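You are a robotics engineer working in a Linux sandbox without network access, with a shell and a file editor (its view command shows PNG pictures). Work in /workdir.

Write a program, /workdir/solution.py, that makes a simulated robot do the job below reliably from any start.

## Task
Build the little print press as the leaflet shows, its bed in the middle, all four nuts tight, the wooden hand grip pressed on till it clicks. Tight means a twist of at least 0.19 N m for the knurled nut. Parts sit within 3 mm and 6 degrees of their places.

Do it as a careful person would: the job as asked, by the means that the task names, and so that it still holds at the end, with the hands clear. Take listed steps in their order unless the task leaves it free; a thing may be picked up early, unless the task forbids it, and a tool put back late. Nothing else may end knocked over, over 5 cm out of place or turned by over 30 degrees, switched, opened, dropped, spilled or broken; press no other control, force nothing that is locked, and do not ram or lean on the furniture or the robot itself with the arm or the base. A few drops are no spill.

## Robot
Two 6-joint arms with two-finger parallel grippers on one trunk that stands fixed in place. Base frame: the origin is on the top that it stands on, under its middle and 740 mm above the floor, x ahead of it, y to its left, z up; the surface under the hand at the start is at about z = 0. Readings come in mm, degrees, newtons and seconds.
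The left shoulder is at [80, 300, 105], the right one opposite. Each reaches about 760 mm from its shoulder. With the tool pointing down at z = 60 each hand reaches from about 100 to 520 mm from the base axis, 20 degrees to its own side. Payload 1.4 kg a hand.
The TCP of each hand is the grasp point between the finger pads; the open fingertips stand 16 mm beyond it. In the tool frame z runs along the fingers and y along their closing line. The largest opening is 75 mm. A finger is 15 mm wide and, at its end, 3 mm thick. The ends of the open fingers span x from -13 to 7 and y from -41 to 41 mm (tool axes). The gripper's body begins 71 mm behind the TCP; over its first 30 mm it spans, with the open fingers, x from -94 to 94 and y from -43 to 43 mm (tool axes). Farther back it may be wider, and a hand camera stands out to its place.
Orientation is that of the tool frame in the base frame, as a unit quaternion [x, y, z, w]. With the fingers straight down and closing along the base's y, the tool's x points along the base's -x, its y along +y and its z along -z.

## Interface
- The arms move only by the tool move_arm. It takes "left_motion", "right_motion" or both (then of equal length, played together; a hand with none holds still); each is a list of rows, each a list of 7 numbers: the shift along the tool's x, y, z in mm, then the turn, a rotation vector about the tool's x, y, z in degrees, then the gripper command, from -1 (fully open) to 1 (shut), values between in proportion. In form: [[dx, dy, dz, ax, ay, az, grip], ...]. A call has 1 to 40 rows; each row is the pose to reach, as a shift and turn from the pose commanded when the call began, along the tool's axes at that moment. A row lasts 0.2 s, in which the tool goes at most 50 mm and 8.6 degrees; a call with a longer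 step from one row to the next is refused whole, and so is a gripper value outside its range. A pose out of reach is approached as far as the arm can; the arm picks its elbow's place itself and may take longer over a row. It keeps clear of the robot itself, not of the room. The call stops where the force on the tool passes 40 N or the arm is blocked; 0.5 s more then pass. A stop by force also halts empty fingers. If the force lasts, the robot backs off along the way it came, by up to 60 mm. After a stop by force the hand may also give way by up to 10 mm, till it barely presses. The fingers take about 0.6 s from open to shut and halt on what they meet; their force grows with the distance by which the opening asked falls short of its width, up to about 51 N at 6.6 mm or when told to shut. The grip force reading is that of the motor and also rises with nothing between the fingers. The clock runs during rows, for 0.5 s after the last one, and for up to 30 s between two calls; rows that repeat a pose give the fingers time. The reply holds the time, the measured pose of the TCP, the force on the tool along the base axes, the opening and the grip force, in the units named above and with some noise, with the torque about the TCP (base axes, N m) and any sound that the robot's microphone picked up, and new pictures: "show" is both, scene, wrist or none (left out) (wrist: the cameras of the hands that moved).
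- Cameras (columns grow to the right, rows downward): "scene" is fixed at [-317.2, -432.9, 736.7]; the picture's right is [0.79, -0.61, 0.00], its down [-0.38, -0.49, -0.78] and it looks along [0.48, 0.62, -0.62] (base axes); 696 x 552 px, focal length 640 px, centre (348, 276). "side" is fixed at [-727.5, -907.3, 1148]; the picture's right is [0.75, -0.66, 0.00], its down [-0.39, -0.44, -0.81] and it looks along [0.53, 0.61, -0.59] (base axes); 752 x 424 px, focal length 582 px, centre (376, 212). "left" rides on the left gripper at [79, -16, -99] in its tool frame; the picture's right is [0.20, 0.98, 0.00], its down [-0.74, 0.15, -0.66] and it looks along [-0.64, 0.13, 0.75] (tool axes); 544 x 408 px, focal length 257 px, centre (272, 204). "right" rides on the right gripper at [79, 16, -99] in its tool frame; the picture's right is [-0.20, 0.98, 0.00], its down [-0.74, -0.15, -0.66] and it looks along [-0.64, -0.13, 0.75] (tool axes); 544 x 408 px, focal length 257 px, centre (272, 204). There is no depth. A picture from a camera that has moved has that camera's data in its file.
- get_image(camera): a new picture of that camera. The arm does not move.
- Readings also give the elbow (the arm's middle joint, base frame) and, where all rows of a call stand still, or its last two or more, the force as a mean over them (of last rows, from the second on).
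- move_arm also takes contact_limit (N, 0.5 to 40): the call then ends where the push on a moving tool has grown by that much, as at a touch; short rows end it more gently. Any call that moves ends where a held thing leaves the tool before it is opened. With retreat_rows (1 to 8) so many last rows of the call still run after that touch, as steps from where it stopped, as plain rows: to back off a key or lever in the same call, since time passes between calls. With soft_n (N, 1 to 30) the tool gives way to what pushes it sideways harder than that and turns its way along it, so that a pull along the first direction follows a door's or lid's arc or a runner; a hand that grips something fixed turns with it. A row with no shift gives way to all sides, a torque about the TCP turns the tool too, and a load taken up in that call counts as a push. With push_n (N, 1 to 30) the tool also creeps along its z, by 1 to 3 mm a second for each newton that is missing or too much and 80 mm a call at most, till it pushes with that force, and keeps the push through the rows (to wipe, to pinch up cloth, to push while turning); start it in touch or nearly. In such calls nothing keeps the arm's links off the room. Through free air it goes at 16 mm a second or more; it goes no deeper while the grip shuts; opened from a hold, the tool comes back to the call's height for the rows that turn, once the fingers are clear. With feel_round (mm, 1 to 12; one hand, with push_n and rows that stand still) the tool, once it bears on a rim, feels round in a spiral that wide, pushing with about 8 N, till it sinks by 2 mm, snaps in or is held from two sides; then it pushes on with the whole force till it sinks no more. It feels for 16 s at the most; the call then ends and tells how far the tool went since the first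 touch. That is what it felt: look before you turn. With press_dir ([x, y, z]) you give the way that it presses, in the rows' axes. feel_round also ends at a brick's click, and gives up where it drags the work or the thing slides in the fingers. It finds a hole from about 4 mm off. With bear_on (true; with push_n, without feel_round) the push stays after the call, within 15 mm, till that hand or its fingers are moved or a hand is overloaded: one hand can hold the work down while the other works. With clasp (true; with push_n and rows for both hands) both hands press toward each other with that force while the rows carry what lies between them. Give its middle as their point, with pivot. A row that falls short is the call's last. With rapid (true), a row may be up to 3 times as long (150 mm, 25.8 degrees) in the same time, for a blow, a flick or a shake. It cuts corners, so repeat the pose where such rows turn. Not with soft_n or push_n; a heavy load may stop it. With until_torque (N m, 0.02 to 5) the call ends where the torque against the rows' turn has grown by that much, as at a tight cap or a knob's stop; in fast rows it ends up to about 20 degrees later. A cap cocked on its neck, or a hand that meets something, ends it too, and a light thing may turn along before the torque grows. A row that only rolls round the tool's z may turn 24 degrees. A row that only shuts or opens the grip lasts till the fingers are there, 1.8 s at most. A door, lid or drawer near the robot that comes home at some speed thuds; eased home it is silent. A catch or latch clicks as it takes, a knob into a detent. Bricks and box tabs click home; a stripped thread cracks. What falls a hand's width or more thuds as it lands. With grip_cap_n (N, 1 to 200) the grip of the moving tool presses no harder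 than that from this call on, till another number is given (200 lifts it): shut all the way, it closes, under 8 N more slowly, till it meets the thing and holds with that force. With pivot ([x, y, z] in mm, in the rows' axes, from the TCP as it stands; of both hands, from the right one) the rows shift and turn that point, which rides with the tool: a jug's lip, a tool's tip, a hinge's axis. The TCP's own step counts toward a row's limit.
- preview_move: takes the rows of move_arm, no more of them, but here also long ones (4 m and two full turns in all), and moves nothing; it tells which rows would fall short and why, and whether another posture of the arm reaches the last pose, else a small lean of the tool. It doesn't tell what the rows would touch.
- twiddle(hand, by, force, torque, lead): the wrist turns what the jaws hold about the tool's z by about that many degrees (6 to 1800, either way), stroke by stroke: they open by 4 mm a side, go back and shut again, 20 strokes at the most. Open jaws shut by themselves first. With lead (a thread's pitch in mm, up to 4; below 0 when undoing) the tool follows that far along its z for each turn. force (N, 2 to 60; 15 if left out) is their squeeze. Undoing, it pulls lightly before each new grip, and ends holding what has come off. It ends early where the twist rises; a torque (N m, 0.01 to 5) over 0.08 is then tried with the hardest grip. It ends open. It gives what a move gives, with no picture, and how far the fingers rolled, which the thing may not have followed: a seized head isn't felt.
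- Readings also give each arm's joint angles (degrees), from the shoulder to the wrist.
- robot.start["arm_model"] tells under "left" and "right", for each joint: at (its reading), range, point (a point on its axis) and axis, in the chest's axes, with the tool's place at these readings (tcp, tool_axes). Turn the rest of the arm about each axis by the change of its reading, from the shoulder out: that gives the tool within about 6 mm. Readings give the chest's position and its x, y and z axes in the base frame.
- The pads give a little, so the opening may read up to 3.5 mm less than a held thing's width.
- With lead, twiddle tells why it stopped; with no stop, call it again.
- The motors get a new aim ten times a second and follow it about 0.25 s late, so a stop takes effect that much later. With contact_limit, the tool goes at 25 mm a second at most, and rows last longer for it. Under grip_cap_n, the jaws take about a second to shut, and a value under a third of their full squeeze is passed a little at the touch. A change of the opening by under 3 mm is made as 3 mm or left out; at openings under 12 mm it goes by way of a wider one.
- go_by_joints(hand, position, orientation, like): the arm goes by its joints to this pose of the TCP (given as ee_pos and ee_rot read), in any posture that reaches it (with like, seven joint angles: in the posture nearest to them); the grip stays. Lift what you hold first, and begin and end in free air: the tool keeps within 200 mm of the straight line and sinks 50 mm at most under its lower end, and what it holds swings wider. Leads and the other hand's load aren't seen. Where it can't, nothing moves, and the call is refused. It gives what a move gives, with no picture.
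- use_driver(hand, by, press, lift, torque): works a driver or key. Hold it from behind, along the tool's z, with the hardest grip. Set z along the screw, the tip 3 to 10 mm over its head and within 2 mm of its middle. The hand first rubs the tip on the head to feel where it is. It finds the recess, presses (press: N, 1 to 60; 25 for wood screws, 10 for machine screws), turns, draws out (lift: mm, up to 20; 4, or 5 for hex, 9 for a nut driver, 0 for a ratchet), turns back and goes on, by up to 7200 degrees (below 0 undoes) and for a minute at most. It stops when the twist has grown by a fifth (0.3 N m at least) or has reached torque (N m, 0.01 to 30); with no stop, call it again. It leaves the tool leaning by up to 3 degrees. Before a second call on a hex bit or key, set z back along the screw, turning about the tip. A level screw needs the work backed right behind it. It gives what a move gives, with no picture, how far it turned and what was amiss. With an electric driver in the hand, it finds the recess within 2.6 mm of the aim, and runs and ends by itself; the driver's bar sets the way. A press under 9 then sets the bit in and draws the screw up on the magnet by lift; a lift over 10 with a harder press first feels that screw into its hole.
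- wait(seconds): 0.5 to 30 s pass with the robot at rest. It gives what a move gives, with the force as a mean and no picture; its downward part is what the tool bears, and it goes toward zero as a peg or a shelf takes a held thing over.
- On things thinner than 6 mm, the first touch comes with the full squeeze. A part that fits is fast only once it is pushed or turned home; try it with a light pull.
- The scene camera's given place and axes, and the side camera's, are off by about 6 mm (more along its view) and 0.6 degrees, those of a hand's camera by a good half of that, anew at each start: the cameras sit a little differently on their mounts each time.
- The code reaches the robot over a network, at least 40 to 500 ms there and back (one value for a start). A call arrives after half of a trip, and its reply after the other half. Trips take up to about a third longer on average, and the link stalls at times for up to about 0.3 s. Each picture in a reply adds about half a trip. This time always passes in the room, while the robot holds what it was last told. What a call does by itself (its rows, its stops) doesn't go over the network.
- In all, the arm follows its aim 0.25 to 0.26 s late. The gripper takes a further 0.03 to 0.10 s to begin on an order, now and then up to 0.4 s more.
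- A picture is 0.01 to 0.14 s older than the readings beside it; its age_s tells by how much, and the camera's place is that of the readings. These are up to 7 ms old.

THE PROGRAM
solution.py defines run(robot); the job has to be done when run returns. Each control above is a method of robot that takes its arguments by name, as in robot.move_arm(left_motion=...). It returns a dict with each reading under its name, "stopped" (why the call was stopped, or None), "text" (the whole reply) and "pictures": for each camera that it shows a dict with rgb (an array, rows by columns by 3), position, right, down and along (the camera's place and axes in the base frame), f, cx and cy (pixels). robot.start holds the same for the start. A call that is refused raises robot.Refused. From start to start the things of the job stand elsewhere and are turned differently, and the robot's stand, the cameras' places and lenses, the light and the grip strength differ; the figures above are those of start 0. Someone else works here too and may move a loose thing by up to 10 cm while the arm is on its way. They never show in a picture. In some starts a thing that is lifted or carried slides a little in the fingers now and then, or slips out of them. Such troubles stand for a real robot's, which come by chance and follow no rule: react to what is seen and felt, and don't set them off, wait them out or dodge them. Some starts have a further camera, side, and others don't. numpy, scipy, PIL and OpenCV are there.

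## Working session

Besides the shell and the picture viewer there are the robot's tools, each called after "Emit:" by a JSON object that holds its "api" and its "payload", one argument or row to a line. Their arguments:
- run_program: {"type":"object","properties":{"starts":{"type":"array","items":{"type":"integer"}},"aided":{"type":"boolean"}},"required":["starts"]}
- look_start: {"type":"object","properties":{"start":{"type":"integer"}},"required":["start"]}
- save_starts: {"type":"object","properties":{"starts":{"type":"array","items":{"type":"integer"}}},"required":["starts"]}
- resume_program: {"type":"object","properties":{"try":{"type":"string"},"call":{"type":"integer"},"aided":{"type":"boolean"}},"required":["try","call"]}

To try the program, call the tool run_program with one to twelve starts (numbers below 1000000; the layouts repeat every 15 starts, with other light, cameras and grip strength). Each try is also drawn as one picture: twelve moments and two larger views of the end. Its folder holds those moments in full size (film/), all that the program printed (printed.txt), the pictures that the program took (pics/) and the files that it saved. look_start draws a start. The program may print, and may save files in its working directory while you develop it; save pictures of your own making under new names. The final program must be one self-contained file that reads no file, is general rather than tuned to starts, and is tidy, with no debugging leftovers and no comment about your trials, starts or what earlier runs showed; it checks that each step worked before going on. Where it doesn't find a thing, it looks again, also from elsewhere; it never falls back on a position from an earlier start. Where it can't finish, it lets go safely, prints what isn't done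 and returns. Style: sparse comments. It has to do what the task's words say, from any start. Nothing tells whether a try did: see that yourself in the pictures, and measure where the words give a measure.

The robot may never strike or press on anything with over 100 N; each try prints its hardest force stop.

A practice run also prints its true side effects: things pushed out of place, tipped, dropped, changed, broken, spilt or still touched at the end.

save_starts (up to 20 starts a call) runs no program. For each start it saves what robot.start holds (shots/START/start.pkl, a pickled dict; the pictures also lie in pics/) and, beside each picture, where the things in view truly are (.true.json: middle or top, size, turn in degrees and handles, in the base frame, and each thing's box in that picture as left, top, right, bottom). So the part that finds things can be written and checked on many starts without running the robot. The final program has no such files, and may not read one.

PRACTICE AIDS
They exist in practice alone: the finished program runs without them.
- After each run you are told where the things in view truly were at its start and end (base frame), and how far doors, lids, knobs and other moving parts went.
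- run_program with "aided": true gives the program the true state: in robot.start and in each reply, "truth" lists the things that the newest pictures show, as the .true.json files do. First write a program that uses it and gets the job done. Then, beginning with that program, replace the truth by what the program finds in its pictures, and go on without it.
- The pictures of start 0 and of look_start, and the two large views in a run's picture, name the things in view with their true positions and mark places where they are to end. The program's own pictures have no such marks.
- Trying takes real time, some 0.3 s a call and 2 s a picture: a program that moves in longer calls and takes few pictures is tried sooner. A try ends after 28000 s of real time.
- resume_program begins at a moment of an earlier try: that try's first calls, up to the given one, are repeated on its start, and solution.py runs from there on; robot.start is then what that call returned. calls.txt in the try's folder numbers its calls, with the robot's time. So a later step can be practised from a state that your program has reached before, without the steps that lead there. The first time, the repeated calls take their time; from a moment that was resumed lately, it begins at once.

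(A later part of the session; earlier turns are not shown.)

```bash
cd /workdir && sed -n 300,580p src/h_job.py
```

```text
            nudge = shift(0, v, u) if kind is WHEEL else flat(u, v, 0, yaw)
            arm.line(tool(kind.entry + 5), 8)
            self.sight(arm)
            ends = carry(thing.local, [(side * kind.span, 0, 0) for side in (1, -1)])
            arm.settle(tool(kind.entry + 2.5, nudge), 0.65, base.at[:3, :3] @ way, ends)
            first = max(goal - 1.5, kind.entry - 7)
            arm.line(tool(first, nudge), 2, contact_limit=5, free=False)
            note("peck", kind.name, "dist", distance(), "aim", first, arm.force)  #D
            arm.check_hold()
            if distance() < max(first + 3, 2.6):
                for _ in range(3):
                    if distance() > goal + 8:
                        arm.line(tool(goal + 5), 5, contact_limit=8, free=False)
                if goal - 0.5 < distance() < goal + 8:
                    arm.line(tool(goal - 1.5), 2, contact_limit=4, free=False)
                self.sight(arm)
                note("down", kind.name, distance(), self.offset(thing, seat), arm.force, self.tilt(thing))  #D
                # A part that is well within its guides slides the last bit by itself.
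                limits = np.where(np.abs(way) > 0.5, slack, 2.5 if kind.entry < 10 or kind.rolls and kind is not WHEEL else 6)
                if np.all(self.offset(thing, shift(*(way * goal)) @ seat) < limits) and (kind is not LINO or self.tilt(thing) < 2):
                    return
        raise Trouble(f"the {kind.name} does not go onto its guides")

    def deliver(self, arm, seat, put):
        """Put the held part on its guides and let go."""
        scene, thing, kind = self.scene, arm.load, arm.load.kind
        way, rise = way_in(kind, seat)
        try:
            self.insert(arm, seat @ put)
        except Trouble as trouble:
            away = (inv(scene.base.at) @ thing.at - seat)[:3, 3]
            if np.linalg.norm(away - way * (away @ way)) > 12 or away @ way > rise + 10:
                raise
            if arm.gap > 3:
                arm.line(shift(*scene.base.at[:3, :3] @ way * (rise - away @ way)) @ arm.at, 6)
                raise
            print(f"Trouble: {trouble}.")
            scene.fallen.add(kind)
        self.let_go(arm, scene.base, shift(*way * STOPS.get(kind, (0.0,))[0]) @ self.target(kind, seat))
        thing.seat, thing.sure = seat, True
        arm.line(arm.at @ shift(z=-50) if kind is WHEEL else shift(z=rise - STOPS.get(kind, (0.0,))[0]) @ arm.at, 10)
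        arm.fingers(OPEN if kind is not NUT else NUT.width + 12)
        if kind is NUT and kind not in scene.fallen:
            return
        view = scene.look(arm)
        self.find_base(arm, view)
        if kind in BEARERS:
            self.follow(arm, view, BEARERS[kind], 0.7)
        if not scene.measure(arm, view, thing, spread(1.5, 1), spread(5, 5), least=0.5):
            raise self.lost(thing)
        note("inspect", kind.name, thing.sure, log6(inv(self.target(kind, seat)) @ thing.local)[:3], self.offset(thing, seat), self.tilt(thing))  #D

    def finish(self, thing):
        """Complete the step for a part that is on its guides. Tells False where it sits badly."""
        kind, seat, off = thing.kind, thing.seat, self.offset(thing, thing.seat)
        if kind is NUT:
            self.fasten(thing, seat)
        elif kind is WHEEL:
            self.clamp(thing, seat)
        elif np.any(off > (2.6, 2.6, 3)) or kind is LINO and self.tilt(thing) > 1.5:
            return False
        thing.local = flat(*thing.local[:2, 3], seat[2, 3], heading(thing.local)) if kind in (BED, BRASS, TALL, YOKE) else self.target(kind, seat)
        thing.done = True
        if kind is BRASS:
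            self.seats[WHEEL] = [other for other in WHEEL.seats if other[0, 0] * seat[0, 0] > 0]
        return True

    def fasten(self, nut, seat):
        """Run a nut down with a light grip that slips when it seats, then tighten it."""
        scene, wide, squeeze = self.scene, NUT.width + 12, 1.6
        arm, tools = longest_stroke(scene, nut)
        angle = 10 * (len(tools) - 1)
        note("stroke", arm.side, angle, np.degrees(np.arccos(-tools[0][2, 2])))  #D

        def at(tool, z=0.0):
            return shift(*nut.at[:3, 3] + z * UP) @ tool

        def sweep(opening, poses, free):
            arm.opening = opening
            reads = [arm.as_read(joints(arm.foot, tool)) for tool in poses]
            arm.play([arm.sent] + reads[:-1:2] + reads[-1:], 45, 22, free, rapid=True)

        def height():
            view = scene.look(arm)
            self.find_base(arm, view)
            if not scene.measure(arm, view, nut, spread((0.1, 0.1, 2), 0.1), least=0.4):
                raise self.lost(nut)
            return nut.local[2, 3] - seat[2, 3]

        arm.opening = wide
        self.travel(arm, joints(arm.foot, at(tools[0], 18)))
        left = height()
        arm.line(at(tools[0]))
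        arm.settle(at(tools[0]), 1, tries=2)
        for _ in range(16):
            before, seated = left, left < 0.3
            for _ in range(0 if seated else int(np.ceil(400 / angle))):
                sweep(NUT.width - squeeze, [at(tool, -1.2 * i / len(tools)) for i, tool in enumerate(tools)], False)
                seated = arm.twist > 0.17
                note("S", arm.gap, arm.force, arm.moment)  #D
                nut.local = shift(z=-LEAD * angle / 360 * (not seated)) @ nut.local
                sweep(wide, [at(tool) for tool in tools[::-1]], True)
                if seated:
                    break
            left = height()
            note("left", left, seated)  #D
            if (seated or left < 0.3) and self.tighten(arm, at(tools[0]), nut, angle):
                arm.line(shift(z=25) @ arm.at)
                if height() > 2.5:
                    raise Trouble("a nut is stuck on its thread")
                return
            squeeze = min(4.0, squeeze + 0.5 * (before - left < 0.4))
        raise Trouble("a nut does not run down")

    def tighten(self, arm, tool, nut, limit):
        """Turn a nut in small steps with a full grip. Tells whether it came tight within the limit."""
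        arm.settle(tool, 1, tries=2)
        idle = max(0.0, arm.twist)
        arm.fingers(0)
        centre, start, angle, twists = shift(*carry(arm.read @ inv(arm.at), nut.at[:3, 3])), arm.sent, 0.0, [0.0]

        def tight():
            return sum(twists[-2:]) / 2 >= TIGHT or sum(twists[-6:]) / 6 >= 0.8 * TIGHT

        while angle < limit and not tight():
            angle += np.clip((TIGHT - twists[-1]) / 0.03, 2.5, 6 + len(twists))
            arm.play([centre @ turn(2, -angle) @ inv(centre) @ start], free=False)
            twists.append(arm.twist - idle)
        note("T", idle, angle, np.array(twists))  #D
        # Let the wrist unwind before the fingers open.
        arm.play([centre @ turn(2, 2.5 - angle) @ inv(centre) @ start], free=False)
        arm.fingers(NUT.width + 12)
        if angle >= limit:
            arm.line(tool, 20, 8)
        return tight()

    def clamp(self, wheel, seat):
        """Squeeze the wheel home against the yoke, so that the loose base is not pushed."""
        scene = self.scene
        for _, arm, grip in clamps(scene, seat)[:4]:
            def tool(distance):
                return scene.base.at @ seat @ grip @ shift(z=-distance)

            arm.opening = CLAMP
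            self.travel(arm, joints(arm.foot, tool(40)))
            self.find_base(arm, scene.look(arm))
            arm.settle(tool(25), 1, tries=2)
            arm.line(tool(0), 4, contact_limit=6)
            arm.settle(tool(0), 0.8, tries=3)
            for force in (12, 30, 200):
                arm.fingers(0, grip_cap_n=force)
                note("squeeze", force, arm.gap)  #D
            arm.fingers(CLAMP)
            arm.line(tool(50))
            if any(arm.clicked for arm in scene.arms):
                return
            view = scene.look(arm)
            self.find_base(arm, view)
            if not scene.measure(arm, view, wheel, spread((2, 0.3, 0.3), 1), least=0.4):
                raise self.lost(wheel)
        raise Trouble("the hand grip does not click home")

    def lost(self, thing):
        """Note that a part has left the press, so that it is looked for."""
        thing.sure = False
        self.scene.fallen.add(thing.kind)
        self.survey.start_over()
        return Trouble(f"the {thing.kind.name} is not on the press")

    def centre_bed(self):
        """Check that the bed is in the middle, and slide it there by one end if it is not."""
        scene, bed = self.scene, self.scene.of(BED)[0]

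        def astray():
            view = scene.look(arm)
            self.find_base(arm, view)
            if not self.follow(arm, view, BED, 2.5, 12):
                raise Trouble("the bed cannot be made out")
            scene.of(LINO)[0].local = self.target(LINO, LINO.seats[0])
            note("BED", bed.local[1, 3], arm.force)  #D
            return bed.local[1, 3]

        self.explore(lambda: scene.base.sure, 12)
        reaches = [on_table(arm, BED_ENDS, bed.at, scene.room(arm, [bed], parked=True), opening=63) for arm in scene.arms]
        move = best_move([(reach, reach) for reach in reaches])
        if move is None:
            raise Trouble("no way to the bed's ends")
        arm = move.source.arm
        arm.opening = OPEN
        self.travel(arm, joints(arm.foot, bed.at @ move.take @ move.grip @ shift(z=-STANDOFF)))
        off = astray()
        self.centred = abs(off) < 1.7
        if not self.centred:
            self.grasp(move.source, bed, move.take @ move.grip)
            try:
                for _ in range(6):
                    if abs(off) > 0.7:
                        arm.play([shift(*-off * scene.base.at[:3, 1]) @ arm.sent], 2, free=False, contact_limit=8)
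                        off = astray()
            finally:
                arm.fingers(move.source.opening)
                arm.line(arm.at @ shift(z=-STANDOFF))

    # -- the order of things

    def advance(self, kind):
        """Do the next thing that brings a part of this kind nearer to its seat."""
        scene = self.scene

        def waiting():
            return [thing for thing in scene.of(kind) if thing.sure and not thing.done]

        self.explore(lambda: waiting() and scene.base and scene.base.sure, 12)
        if not (waiting() and scene.base and scene.base.sure):
            scene.fallen.add(kind)
            self.survey.start_over()
            raise Trouble(f"no {BASE.name if waiting() else kind.name} found")
        placed = [thing for thing in waiting() if thing.parent]
        if placed and self.finish(placed[0]):
            return
        if kind is BRASS and len(self.seats[kind]) > 1 and not placed:
            self.seats[kind] = axle_sides(scene)
        seats = [seat for seat in self.seats[kind] if not any(thing.done and thing.seat is seat for thing in scene.of(kind))]
        upright = placed or [thing for thing in waiting() if thing.kind is kind]
        choices = [upright] * bool(upright) + [[thing] for thing in waiting() if thing.kind is not kind]
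        for things, pinch in itertools.product(choices, range(3)):
            goals = seat_goals(scene, things, seats, pinch) if things is upright else turn_goals(scene, things[0], things[0].kind)
            move = plan(scene, things, goals, pinch)
            if move:
                note("PLAN", kind.name, move.source.arm.side, "cost", move.cost, "from", move.source.at[:3, 3], "to", move.goal.at[:3, 3], "grip", move.grip[:3, 3], np.degrees(np.arccos(-move.grip[2, 2])) * np.sign(-move.grip[2, 0]), move.goal.seat is not None, pinch, move.source.kind.flips)  #D
                return self.carry_out(move)
        for thing in waiting():
            thing.sure = False
        self.survey.start_over()
        raise Trouble(f"no way to take the {kind.name} to its place")

    def persist(self, step, enough, troubles):
        """Repeat a step till it is done, clearing up after each trouble."""
        for _ in range(5 * troubles):
            if enough():
                return True
            note_state(self)  #D
            try:
                step()
            except Trouble as trouble:
                print(f"Trouble: {trouble}.")
                note("TROUBLE", trouble)  #D
                for arm in self.scene.arms:
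                    if arm.load:
                        self.empty(arm)
                troubles -= 1
                if not troubles:
                    break
        return enough()

    def done(self, kind):
        return sum(thing.done for thing in self.scene.of(kind)) == kind.count

    def build(self):
        """Follow the leaflet, as far as the steps work out."""
        for kind in PARTS:
            # The nuts are gone over a second time, since one may ease as its neighbour is tightened.
            for _ in range(2 if kind is NUT else 1):
                for thing in self.scene.of(kind):
                    thing.done = False
                if not self.persist(lambda: self.advance(kind), lambda: self.done(kind), 7 + 2 * kind.count):
                    return
        self.persist(self.centre_bed, lambda: self.centred, 4)

    def undone(self):
        return [kind.name for kind in PARTS if not self.done(kind)] + ["bed in the middle"] * (not self.centred)


def run(robot):
    job = Job(robot)
    for step in (job.start, job.build, *(functools.partial(job.park, arm) for arm in job.scene.arms)):
        try:
            step()
        except Trouble as trouble:
            print(f"Trouble: {trouble}.")
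    print("Not done: " + ", ".join(job.undone()) if job.undone() else "The press is built.")
```

```bash
cd /workdir && cat src/g_plan.py
```

```text
# ---------------------------------------------------------------- choosing grips and views

STANDOFF, LIFT, PLAY, CLAMP = 70.0, 36.0, 7.0, 58.0
HAND_CORNERS = np.array([(85, 0, -107, 24), (-90, 0, -63, 1)])


def way_in(kind, seat):
    """The direction (base axes) from which a part comes to its seat, and from how far."""
    if kind is WHEEL:
        return seat[:3, 0], kind.entry + 22
    return UP, POST_TOP + 17 - seat[2, 3] - kind.shape.bounds()[0][2]


class Reach:
    """The ways in which an arm can hold a part at one place; moves are the steps to and from it."""

    def __init__(self, arm, kind, at, room, moves, opening, grips, turns, margin):
        self.arm, self.kind, self.at, self.room, self.moves, self.opening = arm, kind, at, room, moves, opening
        self.turns, self.margin, self.hands = turns, 0.3 if grips else margin, [hand_balls(arm.sign, opening)] * len(moves)
        self.grips = grips or [grip for _, grip in kind.grips]
        tools = at @ np.array([m for m, _ in turns]) @ np.array(self.grips)[:, None]
        aloft = (tools[..., 2, :] @ np.c_[HAND_CORNERS[:, :3], np.ones(len(HAND_CORNERS))].T > HAND_CORNERS[:, 3]).all(2)
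        spare = np.zeros(aloft.shape)
        spare[aloft] = np.min([arm.leeway(before @ tools[aloft] @ after) for before, after in moves], 0)
        self.costs = np.where(spare > 2.3 * self.margin, np.maximum(0, 12 - spare) / 5 + [cost for _, cost in turns], np.inf)
        for tool in arm.failed:
            self.costs += 4 * np.exp(-(((tools - tool) / (0.4, 0.4, 0.4, 20)) ** 2).sum((2, 3)))
        self.bounds, self.checked = self.costs.min(1), {}

    def cost(self, g, t):
        if (g, t) not in self.checked:
            least, tool = np.inf if np.isfinite(self.costs[g, t]) else -np.inf, self.at @ self.turns[t][0] @ self.grips[g]
            for (before, after), hand in zip(self.moves, self.hands):
                if least > self.margin:
                    least = min(least, self.room.clearance(joints(self.arm.foot, before @ tool @ after), hand))
            self.checked[g, t] = self.costs[g, t] + max(0, 6 - least) / 2.5 if least > self.margin else np.inf
        return self.checked[g, t]

    def possible(self):
        return any(np.isfinite(self.best(g)[0]) for g in np.flatnonzero(np.isfinite(self.bounds)))

    def best(self, g):
        """The cost of grip g here, and the part's turn that goes with it."""
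        best = np.inf, None
        for t in np.argsort(self.costs[g]):
            if self.costs[g, t] < best[0] and self.cost(g, t) < best[0]:
                best = self.cost(g, t), self.turns[t][0]
        self.bounds[g] = best[0]
        return best


def on_table(arm, kind, at, room, grips=None, pinch=0, turns=None, opening=None):
    """In a pinch the hand stands off less; it may lean, so that the part tilts as it is gripped (1), or come less open (2)."""
    same, turns, standoff = np.eye(4), turns or kind.turns, 48 if pinch else STANDOFF
    if pinch and not kind.rolls:
        neck, leans = shift(z=kind.shape.bounds()[1][2] - 8), (0, 10, -10, 18, -18, 25, -25) if pinch == 1 else (0, 8, -8)
        turns = [(m @ neck @ turn(0, lean) @ inv(neck), cost + abs(lean) / 5) for m, cost in turns for lean in leans]
    moves = [(same, shift(z=-d)) for d in (0, 18, 38, standoff)] + [(shift(z=d), same) for d in (LIFT / 2, LIFT)]
    opening = opening or min(OPEN, kind.width + 2 * (PLAY, PLAY + 2, PLAY / 2)[pinch])
    reach = Reach(arm, kind, at, room, moves, opening, grips, turns, 0.6 if pinch else 1.3)
    reach.pinch, reach.standoff, reach.seat, reach.rest = pinch, standoff, None, kind
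    reach.hands[3] = hand_balls(arm.sign, OPEN)
    return reach


def on_press(arm, kind, base, seat, room, grips=None, pinch=0):
    way, rise = way_in(kind, seat)
    moves = [(shift(*(base.at[:3, :3] @ way * d)), np.eye(4)) for d in np.linspace(0, rise, int(rise / 22) + 2)]
    reach = Reach(arm, kind, base.at @ seat, room, moves, kind.width + 7, grips, kind.turns, 0.6 if pinch else 1.3)
    reach.seat = seat
    return reach


Move = collections.namedtuple("Move", "cost grip source take goal put")


def best_move(pairs, limit=np.inf):
    """The cheapest way from a source to a goal, among these pairs of reaches."""
    best = None
    options = [(kind_cost + a.bounds[g] + b.bounds[g], i, g) for i, (a, b) in enumerate(pairs)
               for g, (kind_cost, _) in enumerate(a.kind.grips)]
    for bound, i, g in sorted(options):
        if bound >= limit:
            break
        (source, goal), (cost, grip) = pairs[i], pairs[i][0].kind.grips[g]
        for reach in sorted((goal, source), key=lambda reach: len(reach.turns)):
            if cost + source.bounds[g] + goal.bounds[g] < limit:
                reach.best(g)
        if cost + source.bounds[g] + goal.bounds[g] < limit:
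            limit = cost + source.bounds[g] + goal.bounds[g]
            best = Move(limit, grip, source, source.best(g)[1], goal, goal.best(g)[1])
    return best


def free_places(scene, thing, kind):
    """Poses on bare table for a thing that is to lie as this kind, those near the middle first."""
    room = scene.room(scene.arms[0], [thing], parked=True)
    middle = np.array([260, np.clip((scene.base.at[1, 3] + thing.at[1, 3]) / 4, -120, 120)])
    spots = itertools.product(range(100, 460, 30), range(-420, int(min(421, scene.left_edge - 120)), 30))
    for x, y in sorted(spots, key=lambda p: np.linalg.norm(p - middle)):
        for yaw in (0,) if kind.period <= 20 else RNG.permutation(np.arange(0, 360, 30))[:5]:
            at = flat(x, y, kind.rise, yaw)
            if room.gaps_to(placed(at, kind.hull[::3])).min() > 18 and room.gaps_to(np.array([(x, y, 10, 20.0)])).min() > 10:
                yield at


def seat_goals(scene, things, seats, pinch):
    rooms = {arm: scene.room(arm, things, parked=True) for arm in scene.arms}
    return {arm: [on_press(arm, things[0].kind, scene.base, seat, rooms[arm], pinch=pinch) for seat in seats] for arm in rooms}


def turn_goals(scene, thing, kind, count=16):
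    """Places to put a fallen part down at, turned in the hand so that it lies nearer to the right way up."""
    rooms, goals = {arm: scene.room(arm, [thing], parked=True) for arm in scene.arms}, {arm: [] for arm in scene.arms}
    rest = next(other for other in [kind.family] + kind.family.tumbles if other.flips == kind.flips - 1)
    ways, onward = kind.ways_down(rest), turn_goals(scene, thing, rest, 4) if rest.flips else None
    for at in itertools.islice(free_places(scene, thing, rest), 0, 3 * count, 3):
        there = [on_table(arm, rest, at, rooms[arm]) for arm in rooms] if onward else []
        move = best_move([(reach, goal) for reach in there for goal in onward[reach.arm]], 8)
        extra = 0 if onward is None else move.cost if move else 8
        for arm in rooms:
            goals[arm].append(on_table(arm, kind, at, rooms[arm], turns=[(m, cost + extra) for m, cost in ways]))
            goals[arm][-1].rest = rest
    return goals


def plan(scene, things, goals, pinch):
    """The next move for one of these things: to a goal if possible, else to a place that leads on to one."""
    kind = things[0].kind
    rooms = {(arm, thing): scene.room(arm, [thing], parked=True) for arm in scene.arms for thing in things}
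    sources = {key: on_table(key[0], kind, key[1].at, room, pinch=pinch) for key, room in rooms.items()}
    for (arm, thing), source in sources.items():
        source.thing = thing
    best = best_move([(source, goal) for source in sources.values() for goal in goals[source.arm]])
    if best and kind.flips:
        return best
    limit = best.cost - 3 if best else np.inf
    givers = {key for key, source in sources.items() if source.possible()}
    takers = {arm: [goal for goal in goals[arm] if goal.possible()] for arm in scene.arms}
    for thing in things:
        arms = [arm for arm in scene.arms if (arm, thing) in givers]
        for count, at in enumerate(free_places(scene, thing, kind) if arms and any(takers.values()) else ()):
            if limit < 1.5 or count > (30 if best else 120):
                break
            there = [on_table(arm, kind, at, rooms[arm, thing]) for arm in scene.arms if arm in arms or takers[arm]]
            onward = best_move([(reach, goal) for reach in there for goal in takers[reach.arm]], limit)
            first = onward and best_move([(sources[r.arm, thing], r) for r in there if r.arm in arms], limit - onward.cost)
            if first:
                best, limit = first, first.cost + onward.cost - 0.3
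    return best


def axle_sides(scene):
    """The seats of the brass roller that leave its long axle where the hand grip can best be put on."""
    costs, real = [], scene.things
    for brass, wheel in zip(BRASS.seats, WHEEL.seats):
        scene.things = [thing for thing in real if thing.kind.family not in (BRASS, YOKE, NUT, WHEEL)]
        for kind, seat in [(BRASS, brass)] + [(kind, seat) for kind in (YOKE, NUT) for seat in kind.seats]:
            scene.things.append(Thing(kind, seat, scene.base))
        reaches = [on_press(arm, WHEEL, scene.base, wheel, scene.room(arm, parked=True), pinch=1) for arm in scene.arms]
        cost = min(reach.best(g)[0] + WHEEL.grips[g][0] for reach in reaches for g in range(len(WHEEL.grips)))
        scene.things.append(Thing(WHEEL, wheel, scene.base))
        costs.append(min(cost, 50) + min([option[0] for option in clamps(scene, wheel)] + [50]))
    scene.things = real
    note("axle sides", costs)  #D
    return [seat for seat, cost in zip(BRASS.seats, costs) if cost < min(costs) + 2]


def longest_stroke(scene, nut):
    """An arm and its tool poses, from the nut's centre, for the longest clockwise turn of a nut on its post."""
    options, centre = [], shift(*nut.at[:3, 3])
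    for arm in scene.arms:
        room, hand = scene.room(arm, [nut], parked=True), hand_balls(arm.sign, NUT.width + 14)
        bearing = np.degrees(np.arctan2(*(centre[:3, 3] - arm.foot)[1::-1]))
        for cost, grip in NUT.grips:
            tools = np.array([turn(2, bearing + yaw) @ grip for yaw in range(110, -111, -10)])
            spare = np.minimum(*(arm.leeway(centre @ shift(z=z) @ tools) for z in (-8, 10)))
            good = [s > 4 and room.clearance(joints(arm.foot, centre @ shift(z=-5) @ tool), hand) > 1.5 for s, tool in zip(spare, tools)]
            runs, count = ndimage.label(good)
            for run in range(1, count + 1):
                steps = np.flatnonzero(runs == run)
                extra = max(0, len(steps) - 17) // 2
                steps = steps[extra:len(steps) - extra]
                options.append((len(steps) - 1.5 * cost + (apart(arm.at, centre)[0] < 100), arm, tools[steps]))
    _, arm, tools = max(options, key=lambda option: option[0], default=(0, None, ()))
    if len(tools) < 3:
        raise Trouble("no way to turn the nut")
    return arm, tools


def clamps(scene, seat):
    """Arms and tool poses, from the wheel's seat, that have the yoke and the wheel between the fingers."""
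    options, frame = [], scene.base.at @ seat
    for arm in scene.arms:
        room, hand = scene.room(arm, parked=True), hand_balls(arm.sign, CLAMP)
        for side, pitch, lean, depth in itertools.product((1, -1), range(-15, 61, 15), (0, 8, 16), (6, 10, 14, 17)):
            attitude = turn(1, lean) @ pointing(90 * side, pitch)
            tip = carry(pointing(90 * side, pitch), (-1, 0, -depth)) + (13, 0, 0)
            tool = shift(*(tip - carry(attitude, (1, 20 * np.sign(attitude[0, 1]), 16)))) @ attitude
            path = [frame @ tool @ shift(z=-d) for d in (0, 15, 40)]
            if arm.leeway(np.array(path)).min() > 4:
                spare = min(room.clearance(q, hand) for q in joints(arm.foot, np.array(path)))
                if spare > 1:
                    options.append((depth / 4 + lean / 8 + max(0, 3 - spare) + abs(pitch - 10) / 40, arm, tool))
    return sorted(options, key=lambda option: option[0])


class Survey:
    """Chooses postures that show the parts of the table that have not been seen lately."""

    def __init__(self, scene):
        self.scene = scene
        cells = np.array([(x, y, 8.0) for x in range(-90, 700, 25) for y in range(-900, 901, 25) if np.hypot(x - 60, abs(y) - 300) < 640])
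        self.cells = cells[scene.trunk[0].distance(cells) > 12]
        self.wanted, self.postures, self.clear = np.ones(len(self.cells)), {}, {}
        for arm in scene.arms:
            qs = RNG.uniform((-105, -45, -25, 40, -60, -108), (105, 25, 65, 82, 60, 108), (3500, 6))
            tools = np.array([frames(arm.foot, q)[-1] for q in qs])
            keep = (tools[:, 2, 3] > 150) & (tools[:, 2, 3] < 280) & (tools[:, 2, 2] < -0.65) & (arm.leeway(tools) > 5)
            self.postures[arm] = qs[keep], tools[keep] @ arm.mount
            view = View(scene.robot.start["pictures"][arm.side])
            view.camera = arm.at @ arm.mount
            arm.mask(view)
            self.clear[arm] = view, cv2.erode(view.free, np.ones((55, 55)), borderValue=0)

    def shown(self, arm, cameras):
        """For each camera pose, which cells lie near enough, well clear of the fingers and not behind the robot."""
        view, clear = self.clear[arm]
        eyes = np.float32(cameras[:, None, :3, 3])
        points = (np.float32(self.cells) - eyes) @ np.float32(cameras[:, :3, :3])
        return (lookup(clear, view.project(points), cv2.INTER_NEAREST) > 0) & ((points ** 2).sum(2) < 325 ** 2)

    def next_view(self):
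        scene = self.scene

        def around(point, radius):
            return np.exp(-(np.linalg.norm(self.cells - point, axis=1) / radius) ** 2)

        missing = scene.missing()
        weights = around(np.median([t.at[:3, 3] for t in scene.things if t.sure] or [(280, 0, 0)], 0), 430)
        weights += 15 * np.max([around(spot, 35) for kind, spot in scene.hints if kind in missing] + [0 * weights], 0)
        for thing in scene.things:
            if not thing.sure or thing.evidence <= 0.8:
                weights += 15 * around(thing.at[:3, 3], 35) + 2 * around(thing.at[:3, 3], 110) * (not thing.sure)
        weights *= scene.within_reach(self.cells)
        for shape, at in scene.leaflet.obstacles():
            weights *= shape.distance(carry(inv(at), self.cells)) > 0
        options = []
        for arm in scene.arms:
            qs, cameras = self.postures[arm]
            scores = self.shown(arm, cameras) @ (weights * self.wanted) * RNG.uniform(0.9, 1, len(qs))
            scores *= (cameras[:, 1, 3] > scene.right_edge() + 150) / (1 + np.abs(qs - arm.q).max(1) / 400)
            options += [(scores[i], arm, qs[i]) for i in np.argsort(-scores)[:150]]
        rooms = {arm: scene.room(arm, parked=True) for arm in scene.arms}
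        for _, arm, q in sorted(options, key=lambda option: -option[0]):
            if rooms[arm].clearance(q, arm.hand(OPEN)) > 18:
                return arm, q
        return None

    def mark(self, arm, view):
        shown = self.shown(arm, view.camera[None])[0]
        clear = view.shows(carry(inv(view.camera), self.cells))
        self.wanted[shown] *= np.where(clear[shown], 0.12, 0.4)

    def start_over(self):
        self.wanted[:], self.scene.hints = 1, []
```

```bash
cd /workdir && cat src/b_parts.py && cat dev/dbg.py && cat dev/exp.py
```

```text
# ---------------------------------------------------------------- the kit

PLATE, POST_TOP = 14.0, 109.0
THREAD, LEAD, TIGHT = 7.5, 1.25, 0.42
POST_X, POST_Y, FORK_X, FORK_Y = 52.0, 28.0, 31.2, 64.9
SIGNS = list(itertools.product((1, -1), repeat=2))


def base_shape():
    shape = Shape("black").slab(69.3, 89.5, 1.5, PLATE, 4)
    floor, top = PLATE + 21.8, PLATE + 34.6
    fork = ((-8.2, PLATE), (8.2, PLATE), (8.2, top), (3.6, top), (3.6, floor), (-3.6, floor), (-3.6, top), (-8.2, top))
    for sx, sy in SIGNS:
        x, y = sx * POST_X, sy * POST_Y
        shape.rod((x, y, 0), 2, 3.95, PLATE + 1, POST_TOP - 3, 4, False).ring((x, y, POST_TOP), 2, 3.0, 14)
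        shape.solid((x, y, POST_TOP - 1.5), (3.3, 3.3, 1.5), 2, False)
        x, y = sx * FORK_X, sy * FORK_Y
        shape.solid((x, y, (PLATE + floor) / 2), (2.4, 8.2, (floor - PLATE) / 2))
        for side in (1, -1):
            shape.solid((x, y + side * 5.9, (PLATE + top) / 2), (2.4, 2.3, (top - PLATE) / 2))
            shape.loop([(x + side * 2.4, y + dy, z) for dy, z in fork], 5)
    return shape


def block_shape(colour, height, notch):
    shape = Shape(colour).solid((0, 0, (height - notch) / 2), (40, 8, (height - notch) / 2))
    cut = [(4.6, height), (4.6, height - notch), (-4.6, height - notch), (-4.6, height)] if notch else []
    shape.prism([(-39.85, 0), (39.85, 0), (39.85, height)] + cut + [(-39.85, height)], 7.88, 2.5)
    for side in (1, -1):
        if notch:
            shape.solid((side * 22.3, 0, height - notch / 2), (17.7, 8, notch / 2))
        shape.ring((side * POST_Y, 0, height), 2, 4.7, 20).ring((side * POST_Y, 0, 0), 2, 4.7, 20)
    return shape


def roller_shape(colour, radius, face, half, pin, back, front):
    shape = Shape(colour).rod((0, 0, 0), 0, radius, 1 - half, half - 1, 5).solid((0, 0, 0), (half, face, face), 0, False)
    for side, end in ((-1, back), (1, front)):
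        shape.ring((side * half, 0, 0), 0, face, int(14 + 2 * radius)).ring((side * end, 0, 0), 0, pin - 0.7, 8)
        shape.rod((0, 0, 0), 0, pin, *sorted((side * half, side * end)), 3, False)
    return shape


def bed_shape():
    return Shape("clay").slab(85.8, 27.75, 0, 8).loop([(30.8, 18.6, 8), (-30.8, 18.6, 8), (-30.8, -18.6, 8), (30.8, -18.6, 8)])


def lino_shape():
    shape = Shape("grey").slab(29.9, 17.9, 0, 8, 2)
    shape.painted[0] = False
    return shape.solid((0, 0, 7.6), (29.95, 17.95, 0.45))


def nut_shape():
    shape = Shape("black", 0.35).rod((0, 0, 0), 2, 12.45, 6, 16, 2).solid((0, 0, 3), (8, 8, 3), 2)
    shape.ring((0, 0, 16), 2, 12.45, 46).ring((0, 0, 6), 2, 12.45, 46).ring((0, 0, 0), 2, 8, 16)
    return shape.ring((0, 0, 16), 2, 4.5, 10).ring((0, 0, 0), 2, 4.5, 10)


def wheel_shape():
    shape = Shape("walnut", 0.4).rod((0, 0, 0), 0, 26, -8.5, 8.5, 2).ring((-8.5, 0, 0), 0, 4.1, 16)
    shape.rod((0, 0, 0), 0, 9.8, 8.5, 12.3, 2, False).ring((12.3, 0, 0), 0, 9.8, 20)
    return shape.ring((-8.5, 0, 0), 0, 26, 50).ring((8.5, 0, 0), 0, 26, 50)


def rack_shape():
    """The board and cradles round the brass roller."""
    shape = Shape().solid((0, 20, 2.5), (73, 106, 2.5))
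    for side, (y, x) in itertools.product((1, -1), ((-60, 50), (0, 50), (55, 32), (105, 32))):
        shape.solid((side * x, y, 13), (4, 8, 13))
    return shape


class Kind:
    """A sort of part in one way of lying. Its x runs along it, and the fingers close along its y.

    along, lows: where the fingertips may take it. turns: the turns that leave it as it was.
    perches: the heights of its origin on its stand. seats: its places on the base. entry: how
    far from its seat it first meets its guides. flips: the turns in a hand that it takes to set it upright.
    """

    def __init__(self, name, shape, count=1, perches=(), width=0, along=(0,), lows=(), turns=((0, 0), (180, 0)),
                 seats=(), entry=0.0, stand=None, flips=0):
        self.name, self.shape, self.count, self.perches, self.width = name, shape, count, perches, width
        self.seats, self.entry, self.stand, self.home, self.slots = seats, entry, stand, self, (0,)
        self.family, self.frame, self.tumbles, self.flips = self, np.eye(4), [], flips
        self.turns = [(turn(2, yaw) @ turn(0, roll), abs(roll) / 20) for yaw, roll in turns]
        self.rolls = any(roll for yaw, roll in turns)
        self.period = min([yaw for yaw, roll in turns if yaw] + [360])
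        self.size, self.rise = np.ptp(shape.bounds(), axis=0).max(), max(0.0, -shape.bounds()[0][2])
        self.span = min(self.size / 2, 45) if self.size > 55 else 0
        self.core, self.hull = shape.core(), shape.hull()
        self.grips = []
        for yaw in (0, 180) if self.period == 360 else (0,):
            for s, low, pitch in itertools.product(along, lows, range(-70, 71, 5) if flips else PITCHES):
                attitude = pointing(yaw, pitch)
                tips = carry(attitude, [(7.5, 0, 16), (-5, 0, 16), (-17, 0, 2)])[:, 2].min()
                grip = shift(s - 10 * attitude[0, 2], 0, low - tips) @ attitude
                cost = abs(s - along[0]) / 18 + abs(low - lows[0]) / 7 + (abs(pitch - 10) / (50 if flips else 22)) ** 1.5
                self.grips.append((cost, grip))
        self.grips.sort(key=lambda option: option[0])

    def tumble(self, rot, flips, along, lows, turns=((0, 0),), colour=None):
        """Add a way in which the part may lie after a fall."""
        low, high = self.shape.moved(rot).bounds()
        frame = shift(*-(low + high)[:2] / 2, -low[2]) @ rot
        kind = Kind(self.name, self.shape.moved(frame), 0, (), high[1] - low[1], along, lows, turns, flips=flips)
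        kind.family, kind.frame = self, frame
        if colour:
            kind.shape.colour, kind.shape.painted = colour, np.ones_like(kind.shape.painted)
        self.tumbles.append(kind)

    def ways_down(self, rest):
        """Poses in which a held part can be let go to lie as rest, in the axes of that, each with its cost."""
        links = [np.eye(4)] if rest is self else [rest.frame @ m @ inv(self.frame) for m, _ in self.family.turns]
        links = {tuple(link[2, :3].round(2) + 0): link for link in links if abs(link[2, 1]) < 0.01}
        points, ways = np.vstack(self.shape.cages()), []
        for link, tilt in itertools.product(links.values(), range(-80, 81, 5 if self.flips else 10)):
            level, tilted = carry(link, points), carry(link @ turn(1, tilt), points)
            pivot = tilted[:, 2].argmin()
            lever = carry(link, self.core.mean(0)) - level[pivot]
            balance = np.degrees(np.arctan2(abs(lever @ np.cross(link[:3, 1], UP)), lever[2])) + 1e-3
            # A plate can only be turned past its edge if it is let go a little above the table.
            for height in (0, 12, 24) if abs(tilt) > 55 else (0,):
                if abs(tilt) < max(balance - 10, 1):
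                    way = shift(*(level - tilted)[pivot, :2], height - rest.rise - tilted[pivot, 2]) @ link @ turn(1, tilt)
                    ways += [(m @ way, cost + 3 * (tilt / balance) ** 2 + abs(tilt) / 10 + height / 12) for m, cost in rest.turns]
        return ways


PITCHES = (-45, -30, -20, -10, 0, 8, 15, 22, 30, 40, 50)
ROLLS = (0, 15, -15, 30, -30)
ROLLING = tuple(itertools.product((0, 180), ROLLS))
EITHER_WAY, ROUND = ((0, 0), (180, 0)), tuple((yaw, 0) for yaw in range(0, 360, 20))
BLOCK_ALONG = (0, 8, -8, 16, -16)


def block_seats(level):
    return [flat(side * POST_X, 0, PLATE + level, 90) for side in (1, -1)]


BASE = Kind("press base", base_shape())
LEAFLET = Shape().solid((45, 0, 177), (55, 222, 133)).solid((55, 0, 17), (45, 222, 27))
SHORT = Kind("short bearing block", block_shape("teal", 21.9, 8.7), 2, (), 16, BLOCK_ALONG, (10, 13),
             seats=block_seats(0), entry=POST_TOP - PLATE)
GUIDE = Kind("white guide roller", roller_shape("white", 5.6, 4.9, 28.1, 3.0, 38, 38), 2, (11, 21), 12, (0, 10, -10), (-3.5,),
             ROLLING, [flat(0, side * FORK_Y, PLATE + 24.2, 0) for side in (1, -1)], 16.5)
STEEL = Kind("steel roller", roller_shape("grey", 12.9, 12.2, 43, 3.9, 61, 61), 1, (22,), 26, (0, 7, -7, 14), (-8, -6),
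             ROLLING, [flat(0, 0, PLATE + 17.2, 0)], 17.5)
BED = Kind("bed", bed_shape(), 1, (13,), 56, (0, 15, -15, 30, -30, 42, -42, 48, -48), (-2.5, 2),
           seats=[flat(0, 0, PLATE + 30.2, 90)], entry=4.5, stand=Shape().solid((0, 0, 6.5), (60, 22, 6.5)))
LINO = Kind("lino block", lino_shape(), 1, (), 36, (0, 10, -10), (4.5,),
            seats=[flat(0, 0, PLATE + 35.2, 90)], entry=3)
TALL = Kind("tall bearing block", block_shape("red", 38.4, 8.4), 2, (), 16, BLOCK_ALONG, (16, 22, 27),
            seats=block_seats(22), entry=POST_TOP - PLATE - 22)
BRASS = Kind("brass roller", roller_shape("brass", 12.9, 12.2, 43, 3.9, 61, 80), 1, (22,), 26, (0, 7, -7, 14, -14), (-8, -6),
             tuple((0, roll) for roll in ROLLS), [flat(0, 0, PLATE + 56.1, yaw) for yaw in (0, 180)], 17.5, rack_shape())
YOKE = Kind("yoke", block_shape("yellow", 19.8, 0), 2, (), 16, BLOCK_ALONG + (22, -22), (4, 7.5, 11),
            seats=block_seats(60.5), entry=POST_TOP - PLATE - 60.5)
NUT = Kind("nut", nut_shape(), 4, (), 25, (0,), (7,), ROUND,
           [shift(sx * POST_X, sy * POST_Y, PLATE + 80.5) for sx, sy in SIGNS], POST_TOP - PLATE - 80.5)
WHEEL = Kind("hand grip", wheel_shape(), 1, (31,), 52, (0,), (-8,), ((0, 0), (0, 30), (0, -30)),
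             [flat(side * 71.5, 0, PLATE + 56.1, 90 - 90 * side) for side in (1, -1)], 17,
             Shape().solid((0, 0, 2.5), (28, 33, 2.5)).solid((11.8, 0, 8), (2, 26, 7)).solid((-11.8, 0, 8), (2, 26, 7)))
GUIDE.home, GUIDE.slots = BRASS, (55, 105)
STEEL.home, STEEL.slots = BRASS, (-60,)
# How short of their seats these are let go, and how much more is allowed.
STOPS = {NUT: (THREAD, 3.0), WHEEL: (1.5, 3.5)}
BEARERS = {LINO: BED, WHEEL: BRASS}
BED_ENDS = Kind("bed", BED.shape, 1, (), 56, (79, -79, 70, -70), (2, 5.5))
PARTS = (SHORT, GUIDE, STEEL, BED, LINO, TALL, BRASS, YOKE, NUT, WHEEL)

ENDS = (26, -26, 18, -18, 0)
for block in (SHORT, TALL, YOKE):
    block.tumble(turn(0, 90), 2, ENDS, (3,), EITHER_WAY if block is YOKE else ((0, 0),))
    block.tumble(turn(1, 90), 1, (0, 4, -4), (60, 50), EITHER_WAY if block is YOKE else ((0, 0),))
    if block is not YOKE:
        block.tumble(turn(0, 180), 2, ENDS, (block.shape.bounds()[1][2] - 17,), EITHER_WAY)
BED.tumble(turn(0, 180), 1, (70, -70, 55, -55, 30, -30), (1.8,), EITHER_WAY)
LINO.tumble(turn(0, 180), 1, (18, -18, 23, -23, 0), (1.8,), EITHER_WAY, "pale")
NUT.tumble(turn(0, 180), 2, (0,), (3, 6), ROUND)
NUT.tumble(turn(1, 90), 1, (3, 5), (7, 4))
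WHEEL.tumble(turn(1, -90), 1, (0,), (2,), ROUND)
WHEEL.tumble(turn(1, 90), 1, (0,), (5,), ROUND)
# Paints that can be taken for each other.
ALIKE = (("black",), ("teal",), ("red",), ("yellow", "brass"), ("grey", "white"), ("clay",), ("walnut",), ("pale",))
import numpy as np, cv2, os, time, pickle
np.set_printoptions(precision=2,suppress=True,linewidth=200)
class G: scene=None; f=None; n=0; view=None; img=None; quiet=False; calls=0; clock=0; save=True; t0=time.time(); fits=[]; views={}
def fmt(a):
    if isinstance(a,(float,np.floating)): return '%.2f'%a
    return str(a)
def note(*a):
    if G.quiet: return
    if G.f is None: G.f=open('out.txt','w')
    G.f.write('[%d %.0f] '%(G.calls,G.clock)+' '.join(fmt(x) for x in a)+'\n'); G.f.flush()
def flush():
    if G.img is not None and G.save:
        os.makedirs('views',exist_ok=True); cv2.imwrite('views/%03d.jpg'%G.n,G.img[::-1,::-1],[1,92]); G.img=None
def note_view(view,arm):
    flush(); G.n+=1; G.view=view; G.views[G.n]=dict(camera=view.camera.copy(),free=np.packbits(view.free),tool=arm.at,side=arm.side,gap=arm.gap,call=len(G.spy.L)-1)
    im=(255*(view.rgb[:,:,::-1]/255.)**.8).astype('u1'); G.img=cv2.resize(im,None,fx=2,fy=2,interpolation=cv2.INTER_CUBIC)
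    note('view',G.n,arm.side,'tcp',arm.at[:3,3],'gap',arm.gap,'q',arm.read_q.round())
def note_fit(tag,kind,fit):
    import sol
    at=fit.view.camera@fit.seen
    G.fits.append((tag,kind.name,fit.quality,fit.colour,fit.share,at)); keep_fit(tag,kind,fit)
    note('  ',tag,kind.name,'q %.2f c %.2f s %.2f'%(fit.quality,fit.colour,fit.share),at[:3,3].round(1),'yaw %.1f'%sol.heading(at),'far %.0f'%np.linalg.norm(fit.seen[:3,3]))
    if G.img is not None and (tag!='anew' or fit.quality>.55):
        col=(0,255,0) if fit.quality>.62 else (255,0,255)
        for q in sol.Outline(fit.view,fit.shape,fit.seen,fit.others).uv: cv2.circle(G.img,tuple(np.int32(np.round(((q+.5)*2-.5)*16))),9,col,-1,cv2.LINE_AA,4)
class Spy:
    def __init__(s,robot): G.spy=s; s.r=robot; s.start=robot.start; s.Refused=robot.Refused; s.L=[('start',{},robot.start)]
    def __getattr__(s,name):
        def call(**k):
            r=getattr(s.r,name)(**k); G.calls+=1; G.clock=r.get('clock',G.clock); s.L.append((name,k,r))
            snd=[l for l in r['text'].split('\n') if 'sound' in l or 'hear' in l or 'microphone' in l]
            if snd: note('SOUND',snd)
            return r
        return call
    def save(s): flush(); pickle.dump(s.L,open('log.pkl','wb')); pickle.dump((G.views,G.kept),open('fits.pkl','wb'))
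def keep_fit(tag,kind,fit):
    import sol
    names={id(k.shape):('shape',k.name) for k in (sol.BASE,)+sol.PARTS}; names.update({id(k.stand):('stand',k.name) for k in sol.PARTS if k.stand})
    held=any(a.load and a.load.kind is kind and sol.apart(a.load.at,fit.view.camera@fit.guess)[0]<12 for a in G.scene.arms) if G.scene else False
    G.kept.append((G.n,tag,kind.name,fit.quality,fit.seen,fit.view.camera.copy(),dict(guess=fit.guess,prior=fit.prior,held=held,own=kind.family is kind,others=[(names.get(id(s)),a) for s,a in fit.others])))
G.kept=[]
def _consts():
    import sol
    return {k.name:k for k in (sol.BASE,sol.FINGERS)+sol.PARTS}
def note_state(job):
    G.scene=job.scene
    if G.quiet: return
    C=_consts(); ids={id(v):k for k,v in C.items()}; ids[id(job.robot)]='robot'
    class P(pickle.Pickler):
        def persistent_id(s,o): return ids.get(id(o))
    os.makedirs('states',exist_ok=True); lf=job.scene.leaflet; poses,lf.poses=lf.poses,None
    P(open('states/%d.pkl'%G.calls,'wb')).dump(job); lf.poses=poses
def load_state(path,robot):
    import sol
    C=_consts(); C['robot']=robot
    class U(pickle.Unpickler):
        def persistent_load(s,k): return C[k]
    job=U(open(path,'rb')).load(); sc=job.scene; sc.leaflet.poses=sol.Leaflet().poses
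    for a in sc.arms: slot=sc.slots[a.side]; a.errors=sc.state[slot[0]:slot[-1]+1]
    G.calls=int(os.path.basename(path)[:-4]); return job
class Dropper(Spy):
    "practice only: lets a carried part go at a random moment"
    def __init__(s,robot,p,kinds=None):
        Spy.__init__(s,robot); s.p=p; s.kinds=kinds; s.rng=np.random.default_rng(int(sum(robot.start['left_ee_pos'])*100)); s.count={}
    def move_arm(s,**k):
        import sol
        plain=Spy.__getattr__(s,'move_arm'); key=[n for n in k if n.endswith('_motion')][0]; rows=k[key]
        arm=G.scene and G.scene.arms[key[0]=='r']
        if not (arm and arm.load and arm.gap>3 and len(k)==1 and len(rows)>7 and np.linalg.norm(rows[-1][:3])>90): return plain(**k)
        name=arm.load.kind.name
        if s.count.get(name,0)>=arm.load.kind.family.count or (s.kinds and name not in s.kinds) or s.rng.random()>s.p: return plain(**k)
        s.count[name]=s.count.get(name,0)+1
        i=int(s.rng.integers(1,len(rows)-2)); g=1-2*min(75,arm.gap+14)/75
        plain(**{key:rows[:i]+[r[:6]+[g] for r in rows[i:i+2]]+[rows[i+1][:6]+[g]]})
        r=dict(plain(**{key:[[0]*6+[1]]*2})); r['stopped']='test drop'
        note('DROP',name,r[arm.side+'_ee_pos']); return r
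import dbg,sol
from dbg import note
from sol import *
def fresh(spy): sol.run(spy)
def resumed(job):
    job.build(); note('LEFT',job.undone())
    for arm in job.scene.arms: job.park(arm)
```

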